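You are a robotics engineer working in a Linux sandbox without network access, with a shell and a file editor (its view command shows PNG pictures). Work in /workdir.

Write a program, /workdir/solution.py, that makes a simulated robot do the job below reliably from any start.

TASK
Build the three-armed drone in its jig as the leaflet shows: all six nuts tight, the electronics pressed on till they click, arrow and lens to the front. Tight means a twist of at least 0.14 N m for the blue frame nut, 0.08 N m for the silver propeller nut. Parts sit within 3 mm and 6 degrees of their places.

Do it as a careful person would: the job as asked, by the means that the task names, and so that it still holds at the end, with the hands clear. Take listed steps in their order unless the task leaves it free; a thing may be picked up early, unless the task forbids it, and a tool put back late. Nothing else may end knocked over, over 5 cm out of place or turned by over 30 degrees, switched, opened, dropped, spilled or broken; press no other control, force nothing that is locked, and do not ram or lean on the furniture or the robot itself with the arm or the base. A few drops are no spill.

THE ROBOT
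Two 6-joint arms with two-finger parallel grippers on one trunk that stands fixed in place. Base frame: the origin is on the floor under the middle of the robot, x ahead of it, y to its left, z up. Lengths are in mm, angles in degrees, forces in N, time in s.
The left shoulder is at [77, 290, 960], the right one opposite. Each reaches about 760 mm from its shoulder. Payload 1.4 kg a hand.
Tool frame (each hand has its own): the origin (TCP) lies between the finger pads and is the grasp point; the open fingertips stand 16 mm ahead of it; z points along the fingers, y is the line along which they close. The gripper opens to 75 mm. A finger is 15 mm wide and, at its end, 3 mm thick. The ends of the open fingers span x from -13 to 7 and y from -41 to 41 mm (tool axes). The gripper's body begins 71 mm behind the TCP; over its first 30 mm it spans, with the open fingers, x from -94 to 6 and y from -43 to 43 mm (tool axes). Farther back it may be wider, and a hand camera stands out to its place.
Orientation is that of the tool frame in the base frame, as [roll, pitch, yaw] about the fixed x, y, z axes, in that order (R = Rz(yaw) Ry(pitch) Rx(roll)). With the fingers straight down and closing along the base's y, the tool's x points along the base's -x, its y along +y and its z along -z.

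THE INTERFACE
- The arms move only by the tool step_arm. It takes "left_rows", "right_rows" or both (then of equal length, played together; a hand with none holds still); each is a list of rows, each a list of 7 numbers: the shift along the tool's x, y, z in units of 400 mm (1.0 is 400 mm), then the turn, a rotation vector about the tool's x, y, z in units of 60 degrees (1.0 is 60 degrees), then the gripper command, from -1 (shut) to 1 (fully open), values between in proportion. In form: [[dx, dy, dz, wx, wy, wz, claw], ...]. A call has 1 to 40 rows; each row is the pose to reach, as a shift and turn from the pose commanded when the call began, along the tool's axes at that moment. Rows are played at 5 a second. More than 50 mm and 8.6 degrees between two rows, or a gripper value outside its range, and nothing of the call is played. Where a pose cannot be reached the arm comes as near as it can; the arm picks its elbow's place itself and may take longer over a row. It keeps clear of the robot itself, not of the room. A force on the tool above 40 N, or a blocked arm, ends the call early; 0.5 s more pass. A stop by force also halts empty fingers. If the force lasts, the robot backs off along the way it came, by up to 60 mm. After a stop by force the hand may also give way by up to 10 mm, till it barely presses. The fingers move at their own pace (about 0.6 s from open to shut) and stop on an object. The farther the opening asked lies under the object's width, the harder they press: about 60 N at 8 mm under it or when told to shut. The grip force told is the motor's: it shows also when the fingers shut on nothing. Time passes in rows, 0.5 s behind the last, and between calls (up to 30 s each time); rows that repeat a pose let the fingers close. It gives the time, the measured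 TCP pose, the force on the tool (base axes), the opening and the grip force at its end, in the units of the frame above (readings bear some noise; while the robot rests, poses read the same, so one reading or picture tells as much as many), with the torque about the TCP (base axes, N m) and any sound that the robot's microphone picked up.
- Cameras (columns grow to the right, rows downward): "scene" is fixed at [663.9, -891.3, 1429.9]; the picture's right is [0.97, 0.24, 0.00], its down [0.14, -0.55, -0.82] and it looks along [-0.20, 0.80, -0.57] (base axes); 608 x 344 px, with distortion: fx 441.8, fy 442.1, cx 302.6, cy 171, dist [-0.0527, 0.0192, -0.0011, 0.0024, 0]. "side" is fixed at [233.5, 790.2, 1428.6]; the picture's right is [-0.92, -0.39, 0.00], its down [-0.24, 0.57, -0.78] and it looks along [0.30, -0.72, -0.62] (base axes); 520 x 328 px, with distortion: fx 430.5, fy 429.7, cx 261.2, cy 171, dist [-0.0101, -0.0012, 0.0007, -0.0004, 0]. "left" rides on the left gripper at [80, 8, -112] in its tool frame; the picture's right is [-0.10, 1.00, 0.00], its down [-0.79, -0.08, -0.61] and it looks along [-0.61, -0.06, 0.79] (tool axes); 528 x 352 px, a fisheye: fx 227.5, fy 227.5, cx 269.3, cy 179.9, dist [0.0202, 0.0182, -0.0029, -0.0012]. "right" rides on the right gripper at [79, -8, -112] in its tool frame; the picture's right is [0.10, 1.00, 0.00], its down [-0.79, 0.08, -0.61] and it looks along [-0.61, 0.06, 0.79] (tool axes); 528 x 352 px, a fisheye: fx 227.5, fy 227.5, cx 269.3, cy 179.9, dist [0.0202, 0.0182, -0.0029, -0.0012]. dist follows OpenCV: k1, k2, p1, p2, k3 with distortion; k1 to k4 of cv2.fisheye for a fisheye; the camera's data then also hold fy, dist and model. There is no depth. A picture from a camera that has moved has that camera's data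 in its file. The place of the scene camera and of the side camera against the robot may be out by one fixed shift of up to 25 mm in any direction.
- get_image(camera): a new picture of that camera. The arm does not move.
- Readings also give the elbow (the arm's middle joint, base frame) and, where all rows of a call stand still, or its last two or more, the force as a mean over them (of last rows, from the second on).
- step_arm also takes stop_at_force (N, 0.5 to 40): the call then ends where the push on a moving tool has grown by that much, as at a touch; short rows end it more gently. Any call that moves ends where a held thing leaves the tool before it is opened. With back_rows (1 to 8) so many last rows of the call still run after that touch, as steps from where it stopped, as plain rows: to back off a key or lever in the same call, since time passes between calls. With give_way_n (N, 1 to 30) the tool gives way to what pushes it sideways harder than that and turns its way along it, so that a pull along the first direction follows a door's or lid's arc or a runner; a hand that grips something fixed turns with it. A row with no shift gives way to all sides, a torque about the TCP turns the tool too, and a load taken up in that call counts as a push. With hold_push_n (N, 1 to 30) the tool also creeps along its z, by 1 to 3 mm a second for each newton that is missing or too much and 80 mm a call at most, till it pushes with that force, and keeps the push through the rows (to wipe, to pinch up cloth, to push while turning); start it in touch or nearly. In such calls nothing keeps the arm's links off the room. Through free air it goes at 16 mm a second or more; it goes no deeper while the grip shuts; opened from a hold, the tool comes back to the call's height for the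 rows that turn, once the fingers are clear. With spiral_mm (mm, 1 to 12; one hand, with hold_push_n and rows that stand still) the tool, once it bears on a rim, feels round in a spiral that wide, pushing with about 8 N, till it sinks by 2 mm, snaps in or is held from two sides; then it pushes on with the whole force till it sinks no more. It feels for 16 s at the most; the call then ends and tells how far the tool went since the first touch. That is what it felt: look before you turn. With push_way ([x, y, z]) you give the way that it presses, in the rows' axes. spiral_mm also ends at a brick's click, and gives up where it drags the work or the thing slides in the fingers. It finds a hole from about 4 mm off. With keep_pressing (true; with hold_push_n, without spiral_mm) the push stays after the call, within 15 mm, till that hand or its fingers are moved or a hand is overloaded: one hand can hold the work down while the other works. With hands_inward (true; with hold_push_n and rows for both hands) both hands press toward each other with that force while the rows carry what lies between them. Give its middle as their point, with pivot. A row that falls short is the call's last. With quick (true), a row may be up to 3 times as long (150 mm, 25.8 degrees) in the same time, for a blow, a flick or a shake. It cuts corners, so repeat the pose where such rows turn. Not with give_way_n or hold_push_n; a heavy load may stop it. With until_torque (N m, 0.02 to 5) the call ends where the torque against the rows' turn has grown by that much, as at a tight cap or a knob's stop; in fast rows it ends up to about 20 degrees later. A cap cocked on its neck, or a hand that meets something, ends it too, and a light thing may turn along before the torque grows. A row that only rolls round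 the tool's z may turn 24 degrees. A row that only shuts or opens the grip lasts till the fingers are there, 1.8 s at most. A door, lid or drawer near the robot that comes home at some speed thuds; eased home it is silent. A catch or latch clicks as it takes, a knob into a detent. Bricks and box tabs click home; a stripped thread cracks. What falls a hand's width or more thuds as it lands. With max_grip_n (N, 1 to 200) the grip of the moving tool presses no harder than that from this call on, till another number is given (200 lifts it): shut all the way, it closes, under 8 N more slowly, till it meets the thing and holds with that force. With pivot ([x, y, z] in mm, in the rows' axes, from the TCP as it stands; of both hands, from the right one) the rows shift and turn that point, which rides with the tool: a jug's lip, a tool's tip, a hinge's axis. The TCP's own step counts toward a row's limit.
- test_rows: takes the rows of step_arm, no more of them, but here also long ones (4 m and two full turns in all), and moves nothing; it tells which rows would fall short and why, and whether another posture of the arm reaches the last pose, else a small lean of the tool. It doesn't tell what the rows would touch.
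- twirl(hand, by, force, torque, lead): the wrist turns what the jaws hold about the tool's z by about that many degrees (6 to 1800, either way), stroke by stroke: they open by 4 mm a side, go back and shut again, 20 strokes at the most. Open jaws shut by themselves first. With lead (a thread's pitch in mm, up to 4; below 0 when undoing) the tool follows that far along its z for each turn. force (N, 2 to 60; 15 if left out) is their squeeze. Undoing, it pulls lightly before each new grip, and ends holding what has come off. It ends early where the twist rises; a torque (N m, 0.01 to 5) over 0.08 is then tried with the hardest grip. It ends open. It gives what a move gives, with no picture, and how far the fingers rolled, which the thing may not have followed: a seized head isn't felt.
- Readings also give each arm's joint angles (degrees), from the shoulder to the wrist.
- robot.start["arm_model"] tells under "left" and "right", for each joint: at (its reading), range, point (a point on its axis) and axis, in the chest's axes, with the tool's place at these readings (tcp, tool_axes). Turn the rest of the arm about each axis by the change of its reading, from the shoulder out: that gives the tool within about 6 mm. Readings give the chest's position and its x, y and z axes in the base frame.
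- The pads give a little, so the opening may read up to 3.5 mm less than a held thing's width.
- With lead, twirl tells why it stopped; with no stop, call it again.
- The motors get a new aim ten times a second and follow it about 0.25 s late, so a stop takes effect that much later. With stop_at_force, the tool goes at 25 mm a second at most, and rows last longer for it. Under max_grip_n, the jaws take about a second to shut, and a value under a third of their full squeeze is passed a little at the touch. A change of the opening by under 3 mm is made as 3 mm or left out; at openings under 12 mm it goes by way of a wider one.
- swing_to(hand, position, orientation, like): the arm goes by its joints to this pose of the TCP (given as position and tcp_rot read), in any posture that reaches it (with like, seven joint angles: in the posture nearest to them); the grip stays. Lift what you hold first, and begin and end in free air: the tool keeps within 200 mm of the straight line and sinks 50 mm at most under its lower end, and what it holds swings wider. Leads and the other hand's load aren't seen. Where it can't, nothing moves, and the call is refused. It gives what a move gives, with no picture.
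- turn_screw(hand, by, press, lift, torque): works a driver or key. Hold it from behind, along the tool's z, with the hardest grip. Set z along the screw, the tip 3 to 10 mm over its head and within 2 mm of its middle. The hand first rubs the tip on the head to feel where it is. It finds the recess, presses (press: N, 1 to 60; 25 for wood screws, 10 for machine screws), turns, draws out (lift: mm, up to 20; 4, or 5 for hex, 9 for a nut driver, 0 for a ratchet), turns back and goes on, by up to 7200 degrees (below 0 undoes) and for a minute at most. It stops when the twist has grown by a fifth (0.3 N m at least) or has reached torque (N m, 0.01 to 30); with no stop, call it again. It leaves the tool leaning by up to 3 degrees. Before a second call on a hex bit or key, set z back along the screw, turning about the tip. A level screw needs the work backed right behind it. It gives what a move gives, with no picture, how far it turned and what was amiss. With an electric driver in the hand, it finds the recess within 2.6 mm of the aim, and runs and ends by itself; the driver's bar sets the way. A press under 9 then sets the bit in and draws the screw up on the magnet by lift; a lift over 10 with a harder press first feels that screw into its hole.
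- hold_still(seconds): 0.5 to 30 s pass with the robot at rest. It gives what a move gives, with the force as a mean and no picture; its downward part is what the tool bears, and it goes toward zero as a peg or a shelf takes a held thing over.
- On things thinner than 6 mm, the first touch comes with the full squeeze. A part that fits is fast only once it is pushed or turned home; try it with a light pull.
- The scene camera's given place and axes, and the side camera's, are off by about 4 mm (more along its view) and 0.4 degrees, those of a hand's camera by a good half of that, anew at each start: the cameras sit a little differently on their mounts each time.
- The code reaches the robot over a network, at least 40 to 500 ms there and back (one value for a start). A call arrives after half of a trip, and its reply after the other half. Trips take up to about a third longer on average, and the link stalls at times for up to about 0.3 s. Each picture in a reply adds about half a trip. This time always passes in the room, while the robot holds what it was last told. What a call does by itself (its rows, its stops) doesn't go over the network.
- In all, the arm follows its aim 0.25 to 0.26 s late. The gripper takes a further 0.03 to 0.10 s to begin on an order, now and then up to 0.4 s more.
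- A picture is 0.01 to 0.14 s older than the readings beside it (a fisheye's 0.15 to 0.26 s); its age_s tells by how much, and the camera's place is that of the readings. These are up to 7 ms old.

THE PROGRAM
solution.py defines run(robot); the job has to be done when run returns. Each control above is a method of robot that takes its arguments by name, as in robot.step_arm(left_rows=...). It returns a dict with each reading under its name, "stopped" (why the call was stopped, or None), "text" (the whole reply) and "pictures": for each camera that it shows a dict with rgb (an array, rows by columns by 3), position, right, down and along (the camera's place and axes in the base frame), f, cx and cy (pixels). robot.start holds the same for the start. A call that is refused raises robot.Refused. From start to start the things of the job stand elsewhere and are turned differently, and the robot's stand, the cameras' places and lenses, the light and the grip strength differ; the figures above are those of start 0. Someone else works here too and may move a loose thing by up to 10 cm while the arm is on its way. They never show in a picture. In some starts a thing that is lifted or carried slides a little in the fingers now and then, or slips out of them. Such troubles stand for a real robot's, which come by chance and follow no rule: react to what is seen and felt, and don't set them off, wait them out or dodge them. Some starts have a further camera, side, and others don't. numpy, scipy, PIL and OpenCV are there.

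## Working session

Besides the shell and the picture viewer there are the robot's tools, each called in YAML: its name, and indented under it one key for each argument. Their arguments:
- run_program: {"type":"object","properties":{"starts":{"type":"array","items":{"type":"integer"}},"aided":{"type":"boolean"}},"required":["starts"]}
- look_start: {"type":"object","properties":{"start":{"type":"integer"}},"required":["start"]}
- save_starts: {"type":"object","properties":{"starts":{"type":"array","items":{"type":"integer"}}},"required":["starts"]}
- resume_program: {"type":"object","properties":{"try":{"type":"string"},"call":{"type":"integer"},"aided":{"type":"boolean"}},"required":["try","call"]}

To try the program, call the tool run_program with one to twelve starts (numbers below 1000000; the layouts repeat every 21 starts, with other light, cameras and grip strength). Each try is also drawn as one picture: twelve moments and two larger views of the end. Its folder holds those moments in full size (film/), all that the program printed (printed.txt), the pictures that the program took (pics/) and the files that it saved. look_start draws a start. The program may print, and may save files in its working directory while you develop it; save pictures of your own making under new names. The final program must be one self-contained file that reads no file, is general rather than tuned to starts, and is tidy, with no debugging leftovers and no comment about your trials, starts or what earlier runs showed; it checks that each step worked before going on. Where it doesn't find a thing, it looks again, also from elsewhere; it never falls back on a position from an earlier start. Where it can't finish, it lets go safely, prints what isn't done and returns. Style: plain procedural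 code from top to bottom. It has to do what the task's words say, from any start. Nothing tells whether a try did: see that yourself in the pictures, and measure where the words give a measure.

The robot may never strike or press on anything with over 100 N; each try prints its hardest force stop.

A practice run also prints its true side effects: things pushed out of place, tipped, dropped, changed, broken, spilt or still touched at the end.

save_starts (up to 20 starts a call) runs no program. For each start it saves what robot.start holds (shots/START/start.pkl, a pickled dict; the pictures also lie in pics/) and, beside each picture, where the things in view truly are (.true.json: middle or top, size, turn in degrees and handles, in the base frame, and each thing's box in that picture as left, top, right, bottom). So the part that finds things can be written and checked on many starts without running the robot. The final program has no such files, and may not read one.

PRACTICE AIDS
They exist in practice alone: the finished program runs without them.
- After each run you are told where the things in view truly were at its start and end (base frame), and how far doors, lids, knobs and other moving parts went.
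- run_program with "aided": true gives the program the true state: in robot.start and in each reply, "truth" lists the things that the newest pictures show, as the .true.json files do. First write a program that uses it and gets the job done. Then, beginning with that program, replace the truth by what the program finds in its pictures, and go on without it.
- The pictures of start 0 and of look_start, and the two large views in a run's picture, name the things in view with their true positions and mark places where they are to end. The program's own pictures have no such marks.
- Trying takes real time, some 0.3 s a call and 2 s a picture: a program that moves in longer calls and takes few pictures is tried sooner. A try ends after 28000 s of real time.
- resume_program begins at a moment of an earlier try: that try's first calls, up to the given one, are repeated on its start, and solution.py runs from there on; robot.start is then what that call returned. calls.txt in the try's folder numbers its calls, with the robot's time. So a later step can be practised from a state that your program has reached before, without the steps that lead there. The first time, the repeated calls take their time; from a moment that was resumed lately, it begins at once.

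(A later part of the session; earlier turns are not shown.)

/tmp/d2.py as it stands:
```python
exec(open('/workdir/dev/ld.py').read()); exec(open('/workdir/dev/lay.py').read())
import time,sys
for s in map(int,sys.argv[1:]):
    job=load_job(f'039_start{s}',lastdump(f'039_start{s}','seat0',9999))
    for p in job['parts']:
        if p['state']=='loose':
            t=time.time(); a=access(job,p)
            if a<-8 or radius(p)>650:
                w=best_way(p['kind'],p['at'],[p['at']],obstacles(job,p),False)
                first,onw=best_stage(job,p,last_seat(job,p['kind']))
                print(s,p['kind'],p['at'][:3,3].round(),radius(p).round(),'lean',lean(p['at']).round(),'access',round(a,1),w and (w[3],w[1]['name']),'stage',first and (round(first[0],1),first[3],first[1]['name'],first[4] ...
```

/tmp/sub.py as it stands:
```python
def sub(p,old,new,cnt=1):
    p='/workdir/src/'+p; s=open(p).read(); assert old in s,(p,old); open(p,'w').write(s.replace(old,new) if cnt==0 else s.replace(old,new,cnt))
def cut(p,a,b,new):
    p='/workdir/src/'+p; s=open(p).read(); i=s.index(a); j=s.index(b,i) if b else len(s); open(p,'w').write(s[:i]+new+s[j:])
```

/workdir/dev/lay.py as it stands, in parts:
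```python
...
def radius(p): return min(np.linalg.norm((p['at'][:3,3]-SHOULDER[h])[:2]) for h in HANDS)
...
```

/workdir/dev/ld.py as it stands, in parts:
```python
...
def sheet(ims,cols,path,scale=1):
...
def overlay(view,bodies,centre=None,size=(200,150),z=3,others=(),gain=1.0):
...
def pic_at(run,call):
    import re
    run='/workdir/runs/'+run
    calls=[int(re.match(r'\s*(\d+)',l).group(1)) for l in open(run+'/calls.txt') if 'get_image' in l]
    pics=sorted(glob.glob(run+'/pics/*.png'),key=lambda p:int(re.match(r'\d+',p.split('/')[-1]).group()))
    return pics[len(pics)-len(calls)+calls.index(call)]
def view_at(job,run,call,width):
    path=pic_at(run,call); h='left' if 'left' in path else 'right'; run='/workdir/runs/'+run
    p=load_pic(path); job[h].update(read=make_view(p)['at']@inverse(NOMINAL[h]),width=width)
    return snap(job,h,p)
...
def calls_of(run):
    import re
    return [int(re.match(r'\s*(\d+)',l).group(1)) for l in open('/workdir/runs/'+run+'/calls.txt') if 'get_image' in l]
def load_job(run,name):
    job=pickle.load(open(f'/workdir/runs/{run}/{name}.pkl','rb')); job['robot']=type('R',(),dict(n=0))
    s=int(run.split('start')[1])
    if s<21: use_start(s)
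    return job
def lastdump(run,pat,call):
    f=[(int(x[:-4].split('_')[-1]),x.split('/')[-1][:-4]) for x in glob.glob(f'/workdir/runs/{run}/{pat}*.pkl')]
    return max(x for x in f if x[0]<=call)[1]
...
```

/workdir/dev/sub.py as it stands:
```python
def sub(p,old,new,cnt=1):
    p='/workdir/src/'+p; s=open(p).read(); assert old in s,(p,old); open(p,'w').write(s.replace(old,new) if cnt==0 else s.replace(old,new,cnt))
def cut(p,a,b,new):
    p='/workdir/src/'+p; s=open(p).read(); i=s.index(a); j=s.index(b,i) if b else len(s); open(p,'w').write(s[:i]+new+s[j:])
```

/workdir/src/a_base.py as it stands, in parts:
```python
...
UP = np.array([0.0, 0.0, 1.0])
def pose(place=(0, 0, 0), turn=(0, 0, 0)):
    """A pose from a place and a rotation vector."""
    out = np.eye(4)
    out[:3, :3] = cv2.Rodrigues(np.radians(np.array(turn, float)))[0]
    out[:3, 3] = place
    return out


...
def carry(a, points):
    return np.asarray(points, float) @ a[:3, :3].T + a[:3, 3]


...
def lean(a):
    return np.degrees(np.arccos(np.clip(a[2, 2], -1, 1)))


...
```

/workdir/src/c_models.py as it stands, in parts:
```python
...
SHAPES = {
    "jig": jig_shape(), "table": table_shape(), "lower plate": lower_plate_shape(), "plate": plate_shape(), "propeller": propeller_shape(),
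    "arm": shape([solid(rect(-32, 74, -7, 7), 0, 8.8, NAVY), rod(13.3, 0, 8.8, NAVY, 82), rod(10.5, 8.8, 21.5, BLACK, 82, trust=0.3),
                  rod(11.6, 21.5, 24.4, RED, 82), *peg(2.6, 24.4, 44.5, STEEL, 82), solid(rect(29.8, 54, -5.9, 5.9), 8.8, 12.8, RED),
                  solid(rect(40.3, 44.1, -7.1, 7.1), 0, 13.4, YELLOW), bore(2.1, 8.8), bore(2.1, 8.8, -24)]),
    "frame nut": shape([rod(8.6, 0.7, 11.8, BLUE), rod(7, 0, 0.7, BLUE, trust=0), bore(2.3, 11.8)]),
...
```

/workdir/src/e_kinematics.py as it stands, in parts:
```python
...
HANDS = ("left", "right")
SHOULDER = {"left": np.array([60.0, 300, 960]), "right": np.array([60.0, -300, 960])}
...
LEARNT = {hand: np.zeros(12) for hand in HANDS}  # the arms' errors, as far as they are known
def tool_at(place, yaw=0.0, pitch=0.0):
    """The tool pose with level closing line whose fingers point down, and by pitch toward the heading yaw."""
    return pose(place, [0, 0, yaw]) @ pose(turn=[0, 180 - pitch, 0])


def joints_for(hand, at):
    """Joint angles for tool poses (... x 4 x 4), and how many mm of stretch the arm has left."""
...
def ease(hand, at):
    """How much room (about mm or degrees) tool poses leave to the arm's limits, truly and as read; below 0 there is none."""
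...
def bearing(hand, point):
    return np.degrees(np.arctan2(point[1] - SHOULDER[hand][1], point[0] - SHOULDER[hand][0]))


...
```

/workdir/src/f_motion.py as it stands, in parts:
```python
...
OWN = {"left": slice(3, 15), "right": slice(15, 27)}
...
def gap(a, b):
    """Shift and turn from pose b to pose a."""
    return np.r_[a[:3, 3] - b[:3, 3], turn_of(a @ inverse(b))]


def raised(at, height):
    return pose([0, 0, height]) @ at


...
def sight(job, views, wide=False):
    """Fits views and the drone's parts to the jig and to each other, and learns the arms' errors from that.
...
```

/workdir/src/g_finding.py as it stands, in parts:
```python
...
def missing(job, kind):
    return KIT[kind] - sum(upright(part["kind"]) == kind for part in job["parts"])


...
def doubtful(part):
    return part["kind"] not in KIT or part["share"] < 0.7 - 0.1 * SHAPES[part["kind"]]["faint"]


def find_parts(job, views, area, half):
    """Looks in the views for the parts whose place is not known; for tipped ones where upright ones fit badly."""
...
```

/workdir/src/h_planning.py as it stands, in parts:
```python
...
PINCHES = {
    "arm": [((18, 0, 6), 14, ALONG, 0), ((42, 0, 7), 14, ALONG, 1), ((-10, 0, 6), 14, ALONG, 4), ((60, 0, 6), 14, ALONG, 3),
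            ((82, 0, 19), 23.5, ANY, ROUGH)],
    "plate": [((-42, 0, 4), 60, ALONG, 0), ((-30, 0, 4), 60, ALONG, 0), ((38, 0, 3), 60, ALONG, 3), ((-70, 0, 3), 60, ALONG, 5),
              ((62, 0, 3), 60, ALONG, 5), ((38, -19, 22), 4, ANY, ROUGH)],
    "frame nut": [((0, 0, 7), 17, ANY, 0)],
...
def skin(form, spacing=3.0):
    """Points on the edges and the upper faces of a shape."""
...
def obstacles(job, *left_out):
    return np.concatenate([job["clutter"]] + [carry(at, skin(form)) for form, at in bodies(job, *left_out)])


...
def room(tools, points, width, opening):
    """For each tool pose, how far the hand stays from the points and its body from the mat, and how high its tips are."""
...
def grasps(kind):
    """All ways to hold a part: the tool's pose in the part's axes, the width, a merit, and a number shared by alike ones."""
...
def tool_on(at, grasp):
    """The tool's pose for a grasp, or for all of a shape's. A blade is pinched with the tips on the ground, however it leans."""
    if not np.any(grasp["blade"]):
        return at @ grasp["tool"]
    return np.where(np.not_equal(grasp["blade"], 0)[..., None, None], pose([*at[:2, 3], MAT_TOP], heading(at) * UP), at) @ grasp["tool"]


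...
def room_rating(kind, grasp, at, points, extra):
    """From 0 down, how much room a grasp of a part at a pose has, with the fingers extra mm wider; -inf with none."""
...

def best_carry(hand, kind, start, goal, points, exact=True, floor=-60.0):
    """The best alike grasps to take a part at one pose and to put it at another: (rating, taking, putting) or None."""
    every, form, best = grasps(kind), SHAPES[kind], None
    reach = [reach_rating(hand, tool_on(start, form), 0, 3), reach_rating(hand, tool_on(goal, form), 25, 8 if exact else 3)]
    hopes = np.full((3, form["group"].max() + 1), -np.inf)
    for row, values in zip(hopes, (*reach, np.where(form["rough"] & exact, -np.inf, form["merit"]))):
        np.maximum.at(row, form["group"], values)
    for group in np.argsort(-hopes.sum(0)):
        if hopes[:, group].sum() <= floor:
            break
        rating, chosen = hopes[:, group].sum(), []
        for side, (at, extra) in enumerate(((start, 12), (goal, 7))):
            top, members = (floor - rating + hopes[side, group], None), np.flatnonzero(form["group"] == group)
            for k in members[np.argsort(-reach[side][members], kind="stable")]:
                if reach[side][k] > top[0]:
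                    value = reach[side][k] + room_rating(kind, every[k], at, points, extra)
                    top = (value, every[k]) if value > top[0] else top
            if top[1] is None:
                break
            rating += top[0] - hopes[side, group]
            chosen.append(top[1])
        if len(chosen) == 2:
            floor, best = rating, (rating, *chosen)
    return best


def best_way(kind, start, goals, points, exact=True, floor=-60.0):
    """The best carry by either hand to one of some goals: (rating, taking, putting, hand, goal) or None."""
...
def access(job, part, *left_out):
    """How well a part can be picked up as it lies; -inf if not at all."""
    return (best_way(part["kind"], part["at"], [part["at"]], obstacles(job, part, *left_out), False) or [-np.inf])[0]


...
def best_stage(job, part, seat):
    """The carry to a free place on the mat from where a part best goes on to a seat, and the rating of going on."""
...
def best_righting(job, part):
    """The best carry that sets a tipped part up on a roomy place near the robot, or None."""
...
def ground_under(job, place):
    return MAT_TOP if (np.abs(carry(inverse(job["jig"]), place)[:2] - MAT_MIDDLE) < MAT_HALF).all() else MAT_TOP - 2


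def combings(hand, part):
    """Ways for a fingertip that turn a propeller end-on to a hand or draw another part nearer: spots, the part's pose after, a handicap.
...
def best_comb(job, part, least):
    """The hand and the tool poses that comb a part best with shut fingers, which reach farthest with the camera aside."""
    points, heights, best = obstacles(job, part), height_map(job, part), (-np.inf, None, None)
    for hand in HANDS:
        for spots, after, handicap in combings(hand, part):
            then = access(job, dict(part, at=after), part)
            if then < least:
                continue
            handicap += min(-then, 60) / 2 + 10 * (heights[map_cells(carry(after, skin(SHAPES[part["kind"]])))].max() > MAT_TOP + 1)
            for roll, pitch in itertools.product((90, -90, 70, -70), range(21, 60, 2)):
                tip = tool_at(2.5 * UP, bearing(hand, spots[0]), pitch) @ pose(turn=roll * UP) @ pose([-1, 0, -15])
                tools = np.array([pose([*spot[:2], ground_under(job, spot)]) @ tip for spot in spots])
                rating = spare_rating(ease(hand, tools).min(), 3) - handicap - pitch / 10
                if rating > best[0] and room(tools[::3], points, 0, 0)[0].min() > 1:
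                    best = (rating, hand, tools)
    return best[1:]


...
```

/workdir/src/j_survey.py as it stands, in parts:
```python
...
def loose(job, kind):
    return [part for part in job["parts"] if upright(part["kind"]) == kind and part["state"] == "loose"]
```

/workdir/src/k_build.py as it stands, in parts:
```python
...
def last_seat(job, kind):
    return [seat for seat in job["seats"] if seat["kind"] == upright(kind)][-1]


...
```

```bash
cd /workdir && grep -n "COMB\|comb down\|combed" runs/0{39,40,41,42,43}_start*/log.txt | cut -c1-190 | tail -42
```

```text
runs/039_start17/log.txt:66:COMB propeller right [-41.38 -15.02   0.03] 54.0
runs/039_start17/log.txt:68:  comb down [ 1.58  1.36 -0.24  0.01 -0.46  0.12] [-1.95 -2.5  -0.92  1.25  5.1  -1.41]
runs/039_start17/log.txt:69:  combed [ 6.01 -6.67 -2.08  0.04 -0.86 -0.76] [ 1.3 -1.   0.7]
runs/039_start17/log.txt:115:COMB propeller right [-41.45 -15.04  -0.3 ] 54.0
runs/039_start17/log.txt:117:  comb down [ 0.77 -0.48 -2.33 -0.18  0.    0.14] [-2.5   1.46 -1.11  1.04  1.23 -0.31]
runs/039_start17/log.txt:118:  combed [ 4.35 -6.09 -2.28 -0.21 -0.64 -0.53] [ 0.1 -0.8  0.4]
runs/039_start18/log.txt:73:COMB propeller left [ 41.29 -15.06   3.68] 54.0
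runs/039_start18/log.txt:75:  comb down [-0.18 -1.28 -0.85  0.12  0.19  0.07] [-2.52  1.76 -2.08  0.72  0.18 -0.45]
runs/039_start18/log.txt:76:  combed [ 2.11  3.65 -2.12  0.24 -0.49  0.56] [ 0.6  0.3 -0.7]
runs/039_start5/log.txt:72:COMB propeller right [ 27.83 -15.94   0.53] 48.0
runs/039_start5/log.txt:74:  comb down [-0.55 -1.47 -1.69 -0.22  0.03  0.12] [-2.54  0.25  0.05  1.19  1.76 -0.29]
runs/039_start5/log.txt:75:  combed [ 0.24  4.44 -0.63  0.53 -0.59  0.3 ] [ 3.1  1.1 -0.7]
runs/039_start6/log.txt:87:COMB propeller right [-27.71 -16.    -0.21] 48.0
runs/039_start6/log.txt:89:  comb down [ 0.57 -0.83 -0.57 -0.28 -0.14  0.17] [ 1.91  1.73 -2.33 -0.62  1.2  -1.09]
runs/039_start6/log.txt:90:  combed [ 4.56 -4.26 -1.49 -0.17 -0.87 -0.44] [ 1.6 -0.7  0.8]
runs/039_start6/log.txt:1080:COMB propeller left [ 27.71 -16.01   0.38] 54.0
runs/039_start6/log.txt:1082:  comb down [-0.67  0.26 -1.15  0.18  0.1  -0.11] [ 1.54 -3.9  -1.47  0.61 -0.41 -0.05]
runs/039_start6/log.txt:1083:  combed [ 1.53  1.46 -1.72 -0.04 -0.48  0.14] [0.7 0.  1. ]
runs/039_start9/log.txt:73:COMB propeller left [ 27.71 -16.    -0.25] 45.0
runs/039_start9/log.txt:75:  comb down [ 1.88  1.26  1.7   0.12 -0.39 -0.16] [-1.93 -1.42 -0.84 -0.04  0.03 -0.5 ]
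runs/039_start9/log.txt:76:  combed [ 2.59  2.68 -2.08 -0.2  -0.39  0.26] [1.  0.3 1.7]
runs/043_start18/log.txt:88:COMB propeller left [ 41.33 -15.02   3.55] 48.0
runs/043_start18/log.txt:90:  comb down [ 0.14  0.75 -1.59  0.18 -0.03  0.24] [-0.43  0.11 -1.02  0.55 -0.25 -0.47]
runs/043_start18/log.txt:91:  combed [ 2.68  5.21 -1.47  0.1  -0.9   0.52] [ 5.1  0.7 -0.9]
runs/043_start5/log.txt:73:COMB propeller right [ 27.87 -15.92   1.08] 48.0
runs/043_start5/log.txt:75:  comb down [-0.5  -1.36 -1.67 -0.2  -0.1  -0.11] [-1.83  0.25  0.06  1.27  1.37 -0.46]
runs/043_start5/log.txt:76:  combed [-0.12  3.8  -1.61  0.46 -0.54  0.07] [0.4 0.5 0.6]
runs/043_start6/log.txt:102:COMB propeller right [-27.71 -16.01  -0.04] 48.0
runs/043_start6/log.txt:104:  comb down [ 0.04  1.43 -1.34 -0.07 -0.16  0.16] [ 2.16 -0.87 -2.21 -0.14  1.22 -0.63]
runs/043_start6/log.txt:105:  combed [ 5.3  -1.55  1.65  0.25 -1.35 -0.16] [1.8 0.  0.3]
runs/043_start6/log.txt:110:COMB propeller right [-27.71 -16.     0.08] 39.0
runs/043_start6/log.txt:112:  comb down [ 0.16 -0.16 -1.43  0.31  0.   -0.09] [ 0.4  -0.79 -0.7  -0.4   0.21 -0.02]
runs/043_start6/log.txt:113:  combed [ 4.46 -3.12 -0.74 -0.04 -0.84 -0.12] [ 4.   0.1 -0.3]
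runs/043_start9/log.txt:69:COMB propeller left [ 27.71 -16.    -0.24] 42.0
runs/043_start9/log.txt:71:  comb down [ 1.09  1.26 -0.92  0.01 -0.14 -0.38] [-0.95 -3.18 -0.5   0.46  0.06 -0.05]
runs/043_start9/log.txt:72:  combed [ 3.    2.49 -1.77  0.   -0.48  0.12] [0.7 0.2 0.6]
```

View /tmp/pv.png

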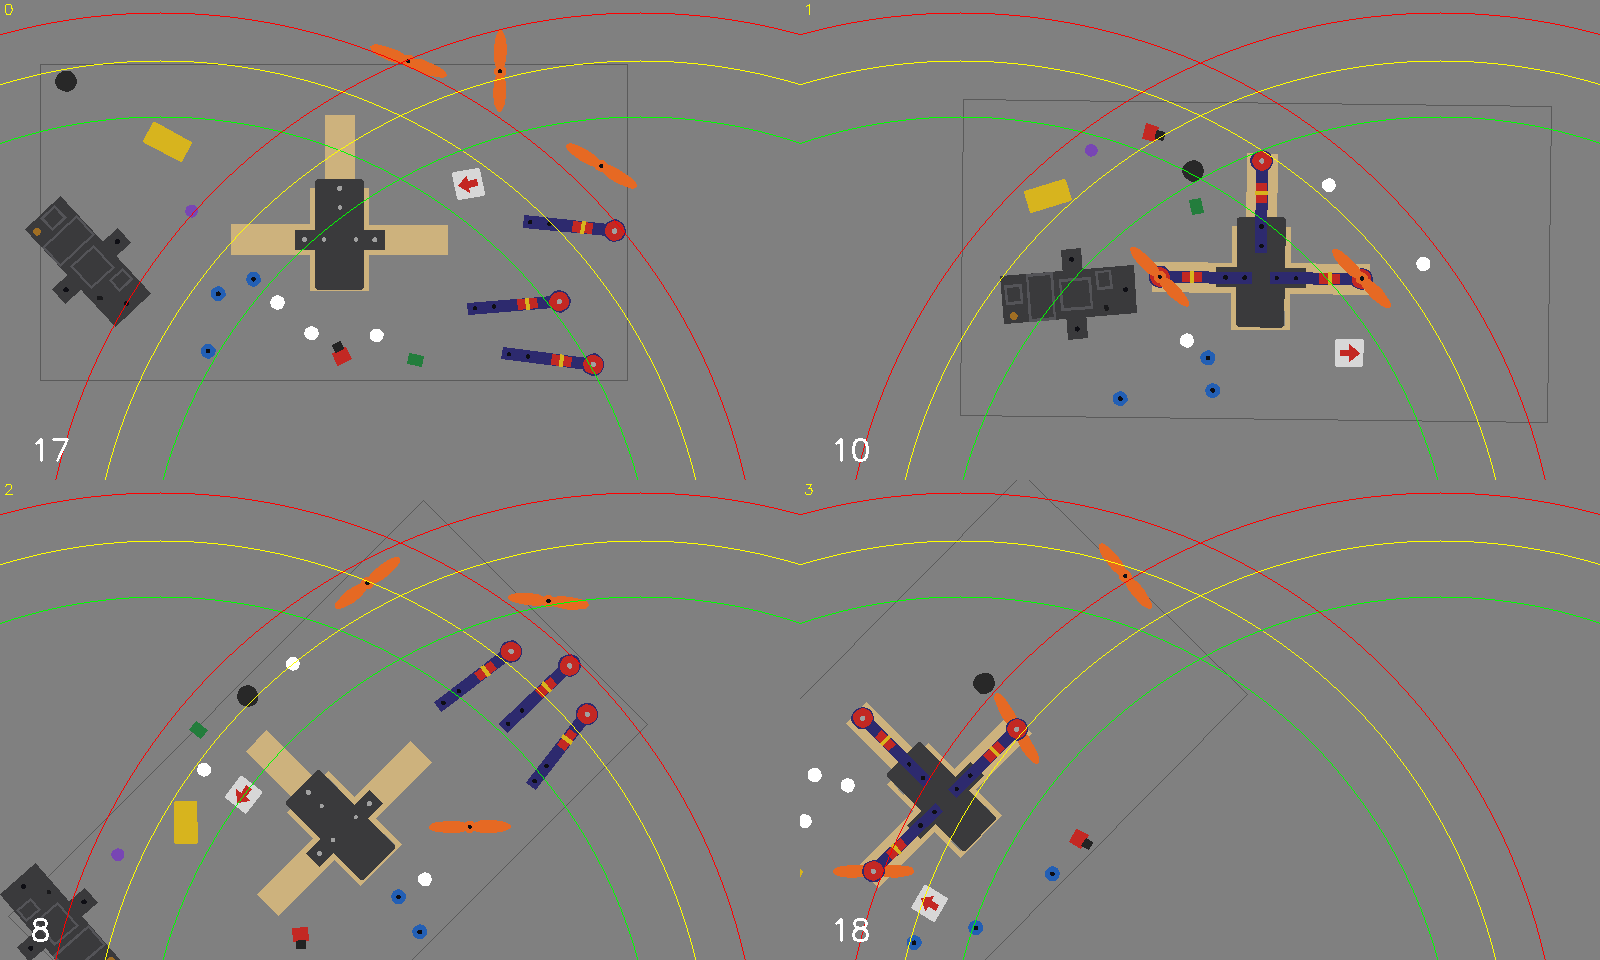

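```bash
cd /workdir && cat > /tmp/d5.py <<'EOF'
exec(open('/workdir/dev/ld.py').read()); exec(open('/workdir/dev/lay.py').read())
job=load_job('043_start17',lastdump('043_start17','seat0',9999))
part=max(loose(job,'propeller'),key=radius); print(access(job,part))
h,t=best_comb(job,part,-np.inf); print(h, None if t is None else (t[0],ease(h,t).min()))
points=obstacles(job,part)
hand='right'
for spots,after,handicap in combings(hand,part):
    out=[]
    for roll,pitch in itertools.product((90,-90,70,-70,50,-50),range(49,64,2)):
        tip = tool_at(2.5 * UP, bearing(hand, spots[0]), pitch) @ pose(turn=roll * UP) @ pose([-1, 0, -15])
        tools = np.array([pose([*spot[:2], ground_under(job, spot)]) @ tip for spot in spots])
        e=ease(hand,tools).min(); r=room(tools[::3],points,0,0)[0].min()
        if e>0 and r>-4: out.append((roll,pitch,e.round(),r.round(1)))
    print(round(handicap,1),np.linalg.norm((spots-SHOULDER[hand])[:,:2],axis=1).max().round(),[tuple(map(float,o)) for o in out])
EOF
python /tmp/d5.py; sed -n 60,150p runs/039_start17/log.txt | grep -v "sight\|   no \|miss \|HEARD" | cut -c1-170
```

```text
-inf
None None
10.2 740.0 [(70.0, 59.0, 1.0, -1.9), (70.0, 61.0, 4.0, -3.5), (-70.0, 59.0, 1.0, -1.9), (-70.0, 61.0, 4.0, -3.5)]
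11.4 730.0 [(-90.0, 53.0, 4.0, -2.4), (-90.0, 55.0, 8.0, -3.7), (70.0, 55.0, 1.0, 1.4), (70.0, 57.0, 6.0, -0.2), (70.0, 59.0, 10.0, -1.9), (70.0, 61.0, 14.0, -3.7), (-70.0, 55.0, 1.0, 1.4), (-70.0, 57.0, 6.0, -0.2), (-70.0, 59.0, 10.0, -1.9), (50.0, 57.0, 1.0, -0.1), (50.0, 59.0, 5.0, -2.8), (-50.0, 57.0, 1.0, -0.1), (-50.0, 59.0, 5.0, -2.5)]
12.2 776.0 []
13.4 790.0 []
2.2 778.0 []
3.4 786.0 []
4.2 776.0 []
5.4 790.0 []
  found propeller nut 0.64 0.93 [645.37  10.21 742.11] 2.03 0.08
  found propeller nut 0.64 0.87 [511.46 -88.47 742.03] -0.62 0.1
HARD propeller -inf -inf [748.63 -10.54]
COMB propeller right [-41.38 -15.02   0.03] 54.0
  comb down [ 1.58  1.36 -0.24  0.01 -0.46  0.12] [-1.95 -2.5  -0.92  1.25  5.1  -1.41]
  combed [ 6.01 -6.67 -2.08  0.04 -0.86 -0.76] [ 1.3 -1.   0.7]
  found propeller 0.74 0.96 [751.42 -11.27 741.55] 38.9 4.62
HARD propeller nut -inf 0.52 [587.93 -15.76]
PLAN propeller nut right 0.52 False (0, 15, 34, 5.5) [444.8  150.28]
take propeller nut right (0, 15, 34, 5.5) 0.85 [-0.3  -0.72  0.58 -0.14 -0.   -0.48] [587.64 -16.47 742.6 ]
   TRUTH silver propeller nut [ 61.32 -92.3    8.  ] [16.0, 16.0, 19.0] -64.99 {'tilt': 0, 'foot_top_z': [742.0, 761.0]}
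  width 14.6 [ 0.24 -1.06 -1.07  0.28  0.41  0.06]
    held [-0.03  0.35 -0.06 -0.    0.09  0.02] 0.75
  put down [ 0.62  1.03  0.95  0.23 -0.16  0.29] [-0.8 -0.8  3.1]
  found propeller nut 0.89 0.88 [446.12 150.64 741.99] 0.21 0.07
HARD propeller nut -inf -3.57 [645.37  10.21]
PLAN propeller nut left -2.55 False (0, 0, 50, 5.5) [484.78 270.23]
take propeller nut left (0, 0, 50, 5.5) 0.83 [-0.67 -0.43  0.63 -0.11 -0.01  0.48] [644.7    9.78 742.75]
   TRUTH silver propeller nut [118.32 -66.3    8.  ] [16.0, 16.0, 19.0] -54.99 {'tilt': 0, 'foot_top_z': [742.0, 761.0]}
  width 14.6 [-1.05  0.7  -0.1  -0.34  0.37  0.04]
    held [-0.49  0.01 -0.44 -0.05  0.36  0.02] 0.72
  put down [ 2.47 -0.8   0.17 -0.01 -0.65 -0.09] [-1.1 -0.2  4.3]
  found propeller nut 0.86 0.69 [487.89 267.26 742.01] 0.65 0.13
HARD propeller nut -inf 3.4 [511.46 -88.47]
PLAN propeller nut right 3.4 False (0, 0, 10, 5.5) [404.8   30.34]
take propeller nut right (0, 0, 10, 5.5) 0.67 [ 0.56 -0.27 -0.27 -0.12 -0.12 -0.23] [512.02 -88.74 741.76]
   TRUTH silver propeller nut [ -14.67 -164.31    8.  ] [16.0, 16.0, 19.0] -82.99 {'tilt': 0, 'foot_top_z': [742.0, 761.0]}
  width 14.8 [ 0.43 -1.95 -1.79  0.43 -0.09  0.07]
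    held [ 0.71  0.05  0.57 -0.03 -0.31  0.  ] 0.71
  put down [ 1.49 -0.14  0.36  0.03 -0.28 -0.13] [-0.1  0.4  4.4]
  found propeller nut 0.94 0.88 [407.33  26.25 741.99] 0.22 0.11
HARD propeller -inf -inf [751.42 -11.27]
COMB propeller right [-41.45 -15.04  -0.3 ] 54.0
  comb down [ 0.77 -0.48 -2.33 -0.18  0.    0.14] [-2.5   1.46 -1.11  1.04  1.23 -0.31]
  combed [ 4.35 -6.09 -2.28 -0.21 -0.64 -0.53] [ 0.1 -0.8  0.4]
  found propeller 0.78 0.98 [751.21 -10.88 741.96] 33.95 4.71
HARD propeller -inf -inf [751.21 -10.88]
DUMP seat0 123 t 303.0
PLAN arm right 4.4 False (1, 180, 0, 7.5) [442.14 -12.73]
take arm right (1, 180, 0, 7.5) 0.79 [ 0.68  0.11  1.53 -0.3   1.61 -0.26] [ 442.78 -117.53  743.38]
   TRUTH motor arm [ -81.67 -225.31   21.  ] [128.0, 27.0, 44.0] -84.99 {'tilt': 0, 'foot_top_z': [742.0, 786.0]}
  width 13.0 [ 0.1   0.29 -1.09 -0.54 -0.07  0.06]
    held [-0.12 -0.07 -0.5  -0.36 -0.61  0.45] 0.72
  put down [ 1.3  -0.11  0.77  0.38 -0.1   0.12] [-1.3 -1.   3.7]
  found arm 0.67 0.91 [443.06 -14.62 742.73] -134.78 0.36
PLAN arm left 2.64 True (1, 180, 0, 7.5) [525.42 119.15]
take arm left (1, 180, 0, 7.5) 0.85 [-0.6  -0.95  0.87 -0.29  0.81  0.09] [442.45 -15.57 743.6 ]
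   TRUTH motor arm [-105.68 -113.32   21.  ] [128.0, 27.0, 44.0] -134.99 {'tilt': 0, 'foot_top_z': [742.0, 786.0]}
  width 13.0 [ 0.86  1.39 -1.   -0.52  0.35  0.06]
    held [ 0.08 -0.2   0.02  0.01 -0.11  0.29] 0.8
DUMP held0 148 t 361.1
  watch [379.4    5.36 800.88] [ 0.93 -0.21  1.82  0.27 -0.03 -0.34]
    depth 0.76 202.2 0.08
    held [-0.1  -0.17  0.14  0.42  0.01 -0.13] 0.78
    drone [ 0.   -0.02 -0.02 -0.35  0.01 -0.18]
  misfit 153 [  1.72  -2.35 -24.66  -0.96  -0.75  -0.35] F [-0.5  0.4  0.4] lag [-1.32  1.77 -0.77] at [-1.57 46.52 55.07]
```

```bash
cd /workdir && cat > /tmp/e5.py <<'EOF'
exec(open('/workdir/dev/sub.py').read())
sub('h_planning.py','floor=-60.0','floor=-80.0',0)
sub('h_planning.py','room(tools[::3], points, 0, 0)[0].min() > 1:','room(raised(tools[::3], 5), points + 5 * UP, 0, 0)[0].min() > 1:')
EOF
python /tmp/e5.py; cat > /tmp/d5.py <<'EOF'
exec(open('/workdir/dev/ld.py').read()); exec(open('/workdir/dev/lay.py').read())
import time
job=load_job('043_start17',lastdump('043_start17','seat0',9999))
part=max(loose(job,'propeller'),key=radius); print(access(job,part))
h,t=best_comb(job,part,-np.inf); print(h, None if t is None else (lean(t[0]@pose(turn=[0,180,0])),ease(h,t).min()))
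for hd in (39,34,28,22):
    part['at']=pose([751.2,-11,742],hd*UP); t=time.time()
    first,onw=best_stage(job,part,last_seat(job,'propeller'))
    print(hd,access(job,part),first and (round(first[0],1),first[3],first[1]['name'],first[4][:2,3].round()),onw,time.time()-t, best_comb(job,part,access(job,part)+6)[0])
EOF
python /tmp/d5.py; python /tmp/d2.py 6 8 10 18 2>&1 | cut -c1-220
```

```text
-inf
right (np.float64(57.00000000000001), np.float64(6.003765969917936))
39 -inf None None 1.1875419616699219 right
34 -inf None None 1.1529943943023682 right
28 -inf None None 1.1701111793518066 None
22 -inf None None 1.1616482734680176 None
6 propeller [703.  53. 741.] 689.0 lean 1.0 access -31.3 ('left', (1, 225, 52, 2.5)) stage (np.float64(-23.9), 'left', (1, 225, 50, 4), array([ 374., -120.])) -3.4 t 8.7
6 propeller [ 704. -120.  741.] 668.0 lean 1.0 access -31.0 ('right', (2, 315, 50, 4)) stage (np.float64(-23.0), 'right', (1, -30, 50, 4), array([394., -61.])) -3.4 t 8.4
8 propeller [697.  42. 742.] 688.0 lean 1.0 access -20.4 ('left', (1, 210, 50, 4)) stage (np.float64(-16.6), 'left', (1, 210, 50, 4), array([351., -90.])) 0.8 t 10.2
8 propeller [ 673. -186.  742.] 624.0 lean 0.0 access -12.2 ('right', (1, -30, 50, 5.5)) stage (np.float64(-13.1), 'right', (1, -30, 50, 4), array([322., -90.])) 0.8 t 9.4
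8 frame nut [181. 110. 742.] 225.0 lean 0.0 access -15.3 ('left', (0, 180, 50, 5.5)) stage (np.float64(-8.4), 'left', (0, 180, 50, 5.5), array([463., 249.])) 5.4 t 2.8
Traceback (most recent call last):
  File "/tmp/d2.py", line 4, in <module>
    job=load_job(f'039_start{s}',lastdump(f'039_start{s}','seat0',9999))
                                 ~~~~~~~~^^^^^^^^^^^^^^^^^^^^^^^^^^^^^^
  File "<string>", line 84, in lastdump
ValueError: max() iterable argument is empty
```

```bash
cd /workdir && cat src/e_kinematics.py | sed -n 1,71p; cat > /tmp/d5.py <<'EOF'
exec(open('/workdir/dev/ld.py').read()); exec(open('/workdir/dev/lay.py').read())
import time
job=load_job('043_start17',lastdump('043_start17','seat0',9999)); LEARNT.update({h:job['model'][OWN[h]] for h in HANDS}); print(LEARNT['right'])
part=max(loose(job,'propeller'),key=radius); pts=obstacles(job,part)
part['at']=pose([751.2,-11,742],24*UP); print(radius(part), bearing('right',part['at'][:3,3]))
for g in grasps('propeller'):
    k,yaw,p,d=g['name']
    if p>=50 and d in(2.5,4) and PINCHES['propeller'][k][0][0]==-47 and yaw==0:
        t=tool_on(part['at'],g); print(g['name'],ease('right',t).round(1),joints_for('right',t)[1],room(t[None],pts,g['width'],g['width']+12),room_rating('propeller',g,part['at'],pts,12), np.linalg.norm((carry(t,[1,0,15])-SHOULDER['right'])[:2]).round())
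print(SHAPES['propeller']['a'].max(0))
EOF
python /tmp/d5.py
```

```text
# ---------------------------------------------------------------- the arms' geometry

HANDS = ("left", "right")
SHOULDER = {"left": np.array([60.0, 300, 960]), "right": np.array([60.0, -300, 960])}
UPPER, FORE, BEND, WRIST, HAND, STEP = 264.0, 252.24, 13.76, 74.0, 166.6, 44.0
BOARD = np.array([176.0, 436, 862])  # front, side and top of the board that bears the shoulders
CORNERS = np.array([[7, 0, -35], [45, 0, -125], [20, 0, -10], [40, 0, -40], [60, 0, -70]] + [[x, side * y, z] for side in (1, -1) for x, y, z in (
    (10, 50, -70), (-100, 50, -50), (-108, 50, -100), (95, 26, -105), (85, 26, -135))])  # of a hand, its camera and its view
LEARNT = {hand: np.zeros(12) for hand in HANDS}  # the arms' errors, as far as they are known


def tool_at(place, yaw=0.0, pitch=0.0):
    """The tool pose with level closing line whose fingers point down, and by pitch toward the heading yaw."""
    return pose(place, [0, 0, yaw]) @ pose(turn=[0, 180 - pitch, 0])


def joints_for(hand, at):
    """Joint angles for tool poses (... x 4 x 4), and how many mm of stretch the arm has left."""
    x, z = at[..., :3, 0], at[..., :3, 2]
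    w = at[..., :3, 3] - STEP * x - HAND * z - SHOULDER[hand]
    swing = np.arctan2(w[..., 1], w[..., 0])
    out = np.stack([np.cos(swing), np.sin(swing), 0 * swing], -1)
    across = np.cross(UP, out)
    dip = np.arctan2(np.sum(z * out, -1), z[..., 2]) % (2 * np.pi)
    r, h = np.hypot(w[..., 0], w[..., 1]) - 20 - WRIST * np.sin(dip), w[..., 2] - WRIST * np.cos(dip)
    elbow = np.arccos(np.clip((r * r + h * h - UPPER ** 2 - FORE ** 2) / (2 * UPPER * FORE), -1, 1))
    lift = np.arctan2(r, h) - np.arctan2(FORE * np.sin(elbow), UPPER + FORE * np.cos(elbow))
    x0 = np.cos(dip)[..., None] * out - np.sin(dip)[..., None] * UP
    roll = np.arctan2(np.sum(x * np.cross(z, x0), -1), np.sum(x * x0, -1))
    q = np.stack([swing, lift, elbow, dip - lift - elbow, np.arcsin(np.clip(np.sum(z * across, -1), -1, 1)), roll], -1)
    return np.degrees(q) + [0, 0, BEND, -BEND, 90, 0], UPPER + FORE - np.hypot(r, h)


def tool_for(hand, q):
    swing, lift, elbow, wrist, sway, roll = np.radians(q)
    out, across = np.array([np.cos(swing), np.sin(swing), 0]), np.array([-np.sin(swing), np.cos(swing), 0])
    upper, fore, last = (np.sin(a) * out + np.cos(a) * UP for a in (lift, lift + elbow - np.radians(BEND), lift + elbow + wrist))
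    z, x0 = np.sin(sway) * last - np.cos(sway) * across, np.cross(across, last)
    x = np.cos(roll) * x0 + np.sin(roll) * np.cross(z, x0)
    at = np.eye(4)
    at[:3, :3] = np.c_[x, np.cross(z, x), z]
    at[:3, 3] = SHOULDER[hand] + 20 * out + UPPER * upper + FORE * fore + WRIST * last + HAND * z + STEP * x
    return at


def ease(hand, at):
    """How much room (about mm or degrees) tool poses leave to the arm's limits, truly and as read; below 0 there is none."""
    q, stretch = joints_for(hand, np.array([at, pose(-LEARNT[hand][9:]) @ at]))
    q[1] -= LEARNT[hand][:6]
    board = (np.abs(at[..., None, :3, 3] + CORNERS @ at[..., :3, :3].swapaxes(-1, -2)) - BOARD).max(-1).min(-1)
    return np.minimum(board, np.min([stretch, 88 - abs(q[..., 3]), 85 - abs(q[..., 4] - 90), 118 - abs(q[..., 5]), 165 - q[..., 2],
                                     100 - abs(q[..., 0]), q[..., 1] + 40], (0, 1)))


def toward_shoulder(hand, at):
    return unit((SHOULDER[hand] - at[:3, 3]) * [1, 1, 0])


def reach_to(points):
    """The level distance of points from the nearer shoulder."""
    return np.min([np.linalg.norm(points[..., :2] - SHOULDER[hand][:2], axis=-1) for hand in HANDS], 0)


def bearing(hand, point):
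    return np.degrees(np.arctan2(point[1] - SHOULDER[hand][1], point[0] - SHOULDER[hand][0]))


def other(hand):
    return HANDS[hand == "left"]

[-0.66 -0.29  0.51  1.04  0.44  2.8   0.52 -0.41  0.77  6.26  0.43  1.08]
749.1851840499785 22.690459543830336
(22, 0, 50, 2.5) -2.1 -2.0815022132229615 (array([1.03]), array([-0.29])) -8.384852083074968 705.0
(22, 0, 50, 4) -3.3 -3.257004337764215 (array([0.09]), array([-1.25])) -inf 706.0
(22, 0, 52, 2.5) 4.5 4.549043092292322 (array([-2.43]), array([-0.25])) -inf 705.0
(22, 0, 52, 4) 3.3 3.331502355165071 (array([-3.62]), array([-1.17])) -inf 706.0
(22, 0, 54, 2.5) 10.9 10.893061600283886 (array([-2.29]), array([-0.2])) -inf 705.0
(22, 0, 54, 4) 9.6 9.635511144686916 (array([-3.47]), array([-1.08])) -inf 706.0
(22, 0, 56, 2.5) 16.9 16.931447504843618 (array([-2.35]), array([-1.45])) -inf 705.0
(22, 0, 56, 4) 15.6 15.6361415901398 (array([-3.54]), array([-2.29])) -inf 706.0
[50.5   7.38  8.05]
```

```bash
cd /workdir && cat > /tmp/d5.py <<'EOF'
exec(open('/workdir/dev/ld.py').read()); exec(open('/workdir/dev/lay.py').read())
import time
job=load_job('043_start17',lastdump('043_start17','seat0',9999)); LEARNT.update({h:job['model'][OWN[h]] for h in HANDS})
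part=max(loose(job,'propeller'),key=radius)
for hd in (69,39,34,28,22):
    at=part['at']=pose([751.2,-11,742],hd*UP)
    near = [p for p in job["parts"] if p["state"] == "loose" and 0 < np.linalg.norm(gap(p["at"], at)[:3]) < 230]
    alone = best_way('propeller', at, [at], obstacles(job, part, *near), False)
    print(hd,alone and (alone[0],alone[1]['name']), alone and min(near, key=lambda p: room_rating('propeller', alone[1], at, carry(p["at"], skin(SHAPES[p["kind"]])), 12))['kind'])
def say(*a): pass
job=load_job('043_start10',lastdump('043_start10','seat15',9999)); LEARNT.update({h:job['model'][OWN[h]] for h in HANDS})
print([p['kind'] for p in job['parts'] if 'prop' in p['kind']], job['lost'])
C=calls_of('043_start10'); print([(c,pic_at('043_start10',c)[-14:]) for c in C if 238<c<262])
EOF
python /tmp/d5.py; grep -n "PLAN prop\|found prop\|DUMP seat1[345]\|SETB\|  no prop" runs/043_start10/log.txt | cut -c1-150 | head -40
```

```text
69 None None
39 (np.float64(-60.86297588222941), (21, -15, 54, 2.5)) controller
34 (np.float64(-56.101432767043036), (22, 0, 54, 2.5)) controller
28 (np.float64(-48.896584998110924), (22, 0, 52, 2.5)) controller
22 (np.float64(-46.93685342486949), (22, 0, 52, 2.5)) controller
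['propeller', 'propeller nut', 'propeller nut', 'propeller nut', 'propeller'] []
[(240, '/281_right.png'), (242, '/283_right.png'), (248, '/289_right.png'), (250, '/291_right.png'), (252, '/294_right.png'), (254, '/296_right.png'), (256, '/298_right.png'), (258, '/300_right.png')]
35:     no propeller 0.65 0.95 [ 650.83 -232.91  742.1 ] 86.13 0.53
36:  found propeller 0.65 0.95 [ 650.83 -232.91  742.1 ] 86.13 0.53
37:     no propeller 0.82 0.84 [ 391.83 -471.31  742.87] 3.29 2.77
38:  found propeller 0.82 0.84 [ 391.83 -471.31  742.87] 3.29 2.77
39:     no propeller 0.55 0.92 [ 726.13 -349.85  742.1 ] 50.55 1.86
40:  found propeller 0.55 0.92 [ 726.13 -349.85  742.1 ] 50.55 1.86
65:     no propeller nut 0.76 0.91 [ 531.56 -158.08  741.95] 1.88 0.01
66:  found propeller nut 0.76 0.91 [ 531.56 -158.08  741.95] 1.88 0.01
67:     no propeller nut 0.75 0.89 [ 593.39 -161.15  741.99] -0.8 0.15
68:  found propeller nut 0.75 0.89 [ 593.39 -161.15  741.99] -0.8 0.15
69:     no propeller nut 0.72 0.85 [ 540.49 -193.94  741.99] -0.99 0.17
70:  found propeller nut 0.72 0.85 [ 540.49 -193.94  741.99] -0.99 0.17
72:PLAN propeller nut right 3.81 False (0, 90, 0, 7.5) [ 493.86 -281.4 ]
83:     no propeller nut 0.81 0.8 [ 495.03 -279.31  741.97] -0.24 0.1
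84:  found propeller nut 0.81 0.8 [ 495.03 -279.31  741.97] -0.24 0.1
86:PLAN propeller nut right 3.4 False (0, 0, 10, 5.5) [397.46  19.66]
96:     no propeller nut 0.83 0.71 [399.34  16.26 742.05] 0.87 0.08
97:  found propeller nut 0.83 0.71 [399.34  16.26 742.05] 0.87 0.08
98:     no propeller nut 0.73 0.71 [399.49  16.27 742.01] -5.03 0.03
99:     no propeller nut, tipped by (0, 90, 0) 0.48 0.46 [399.49  16.24 742.02] -5.12 0.02
252:DUMP seat13 204 t 463.0
253:PLAN propeller right -1.18 True (0, 0, 28, 4) [479.57  49.94]
293:DUMP seat14 235 t 521.6
294:PLAN propeller right -11.7 False (1, -45, 40, 4) [ 434.33 -280.36]
301:SETBACK the fingers did not close on the propeller 244
303:     no propeller 0.45 0.35 [ 659.63 -243.32  741.53] 37.0 2.43
305:     no propeller 0.28 0.31 [ 685.24 -221.68  742.  ] 40.0 0.0
307:     no propeller 0.32 0.34 [ 657.11 -245.27  741.94] 38.43 1.01
308:     no propeller 0.33 0.31 [ 684.91 -223.91  742.06] 36.02 0.26
309:PLAN propeller right -16.17 False (1, -30, 50, 4) [ 414.29 -259.92]
318:     no propeller 0.82 0.98 [ 415.1  -261.25  742.89] 132.85 1.14
319:  found propeller 0.82 0.98 [ 415.1  -261.25  742.89] 132.85 1.14
324:     no propeller 0.16 0.34 [ 640.1  -251.7   741.34] 34.95 0.09
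325:     no propeller 0.17 0.34 [ 679.98 -220.64  741.38] 41.07 0.53
327:     no propeller 0.29 0.57 [ 658.44 -242.84  742.  ] 40.0 0.0
328:PLAN propeller right 2.49 True (0, 180, 10, 5.5) [ 475.84 -202.12]
367:DUMP seat15 307 t 701.9
378:     no propeller 0.23 0.36 [ 653.23 -246.37  742.  ] 39.32 0.0
397:     no propeller 0.4 0.34 [ 688.94 -220.87  741.67] 38.02 0.67
398:     no propeller 0.39 0.33 [ 656.06 -245.35  741.73] 37.46 1.35
```

```bash
cd /workdir && cat > /tmp/d5.py <<'EOF'
exec(open('/workdir/dev/ld.py').read()); exec(open('/workdir/dev/lay.py').read())
import time
run='043_start10'
job=load_job(run,lastdump(run,'seat14',9999)); LEARNT.update({h:job['model'][OWN[h]] for h in HANDS})
P=min(loose(job,'propeller'),key=lambda p:np.linalg.norm(p['at'][:2,3]-[650,-232])); job['parts']=[p for p in job['parts'] if p is not P]
V=[]
for c in (248,250,252):
    V.append(view_at(job,run,c,75)); sight(job,V[-1:])
    find_parts(job,V,pose([655,-240,742]),(160,160))
    if not missing(job,'propeller'): break
part=job['parts'][-1]; print(part['kind'],part['share'],doubtful(part))
sheet([overlay(v,[(SHAPES[part['kind']],part['at'])],part['at'][:3,3],(160,120),4) for v in V],3,'/tmp/pv.png')
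t=time.time(); w=best_righting(job,part); print(w and (w[0],w[3],w[1]['name'],w[2]['name'],w[4][:3,3]),time.time()-t)
print(access(job,part))
w=best_stage(job, part, last_seat(job, part["kind"]))[0]; print(w and (w[0],w[3],w[1]['name'],w[2]['name'],w[4][:3,3]),time.time()-t)
EOF
python /tmp/d5.py; sed -n 92,122p src/c_models.py
```

```text
    sight [0.78] [462.] [ 0.2   0.16  0.72  0.38  0.08 -0.2 ]
     no propeller 0.55 0.39 [ 658.83 -242.    740.92] 34.31 1.93
     no propeller 0.44 0.34 [ 659.36 -243.98  741.36] 37.92 2.02
     no propeller, tipped by (90, 0, 0) 0.3 0.33 [ 666.08 -234.75  741.88] 38.29 0.32
    sight [0.65] [1289.] [-0.26  0.09 -0.13  0.3  -0.01 -0.16]
     no propeller, tipped by (90, 0, 0) 0.12 0.6 [ 653.58 -243.76  742.07] -141.31 1.11
     no propeller 0.37 0.42 [ 654.94 -243.76  742.63] -144.57 1.3
     no propeller 0.37 0.37 [ 658.38 -242.13  741.07] -145.45 1.78
     no propeller 0.27 0.39 [ 657.05 -244.92  742.25] 38.43 1.1
     no propeller, tipped by (90, 0, 0) 0.12 0.4 [ 666.29 -234.64  741.81] -143.36 0.21
     no propeller 0.28 0.31 [ 685. -222.  742.] 40.0 0.0
    sight [0.64] [142.] [-0.01  0.42 -0.03  0.28  0.03 -0.03]
     no propeller, tipped by (90, 0, 0) 0.12 0.67 [ 653.58 -243.76  742.07] -141.31 1.11
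  found propeller, tipped by (90, 0, 0) 0.12 0.67 [ 653.58 -243.76  742.07] -141.31 1.11
     no propeller 0.37 0.38 [ 654.94 -243.76  742.63] -144.57 1.3
     no propeller 0.38 0.34 [ 658.38 -242.13  741.07] -145.45 1.78
     no propeller 0.32 0.33 [ 657.87 -242.01  741.81] 34.23 1.6
     no propeller, tipped by (90, 0, 0) 0.13 0.34 [ 666.29 -234.64  741.81] -143.36 0.21
propeller, tipped by (90, 0, 0) 0.6658348982967498 True
(np.float64(-8.84), 'right', (35, 165, 37, 7.5), (35, 165, 37, 7.5), array([ 418.73, -376.99,  746.02])) 0.7440762519836426
-8.84
(np.float64(-8.84), 'right', (32, 120, 37, 7.5), (32, 120, 37, 7.5), array([357.28,  40.46, 742.  ])) 1.6471900939941406
        "propeller": [(90, 0, 0)], "controller": [(0, 180, 0), (0, 90, 0), (0, -90, 0), (90, 0, 0), (-90, 0, 0)],
        "camera": [(0, -42, 0), (0, 90, 0), (90, 0, 0), (-90, 0, 0), (0, 180, 0)]}


def resting(form, turn):
    """The pose in which a shape lies on the ground, over the origin, after a turn."""
    points = carry(pose(turn=turn), np.r_[form["a"], form["b"]])
    return pose([*-(points.min(0) + points.max(0))[:2] / 2, -points[:, 2].min()], turn)


def tipped_shape(form, turn):
    """A tipped shape, with the pose that rights it, or lays it on its side if it is upside down."""
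    rest, better = resting(form, turn), resting(form, np.multiply(turn, 0.5 * (180 in turn)))
    return dict(merged([(form, rest)]), faint=form["faint"], rest=rest, righted=better @ inverse(rest))


SHAPES.update({f"{kind}, tipped by {turn}": tipped_shape(SHAPES[kind], turn) for kind in TIPS for turn in TIPS[kind]})


def upright(kind):
    return kind.split(",")[0]


def finger_shape(opening):
    """The two fingers as the cameras show them, and the gripper's body, in the tool's axes."""
    solids = [solid(rect(-94, 14, -62, 62), -130, -62, (62, 62, 62), trust=0)]
    for side in (1, -1):
        tip, waist, root = (rect(x, 6.8, *sorted((side * (opening / 2 + a), side * (opening / 2 + b))))
                            for x, a, b in ((-4.3, 0, 2.1), (-25.3, 0, 6.9), (-66, 3.1, 29)))
        solids += [solid(waist, -12.8, 13.9, (62, 62, 62), tip), solid(root, -62, -12.8, (62, 62, 62), waist, trust=0.3)]
    return shape(solids)
```

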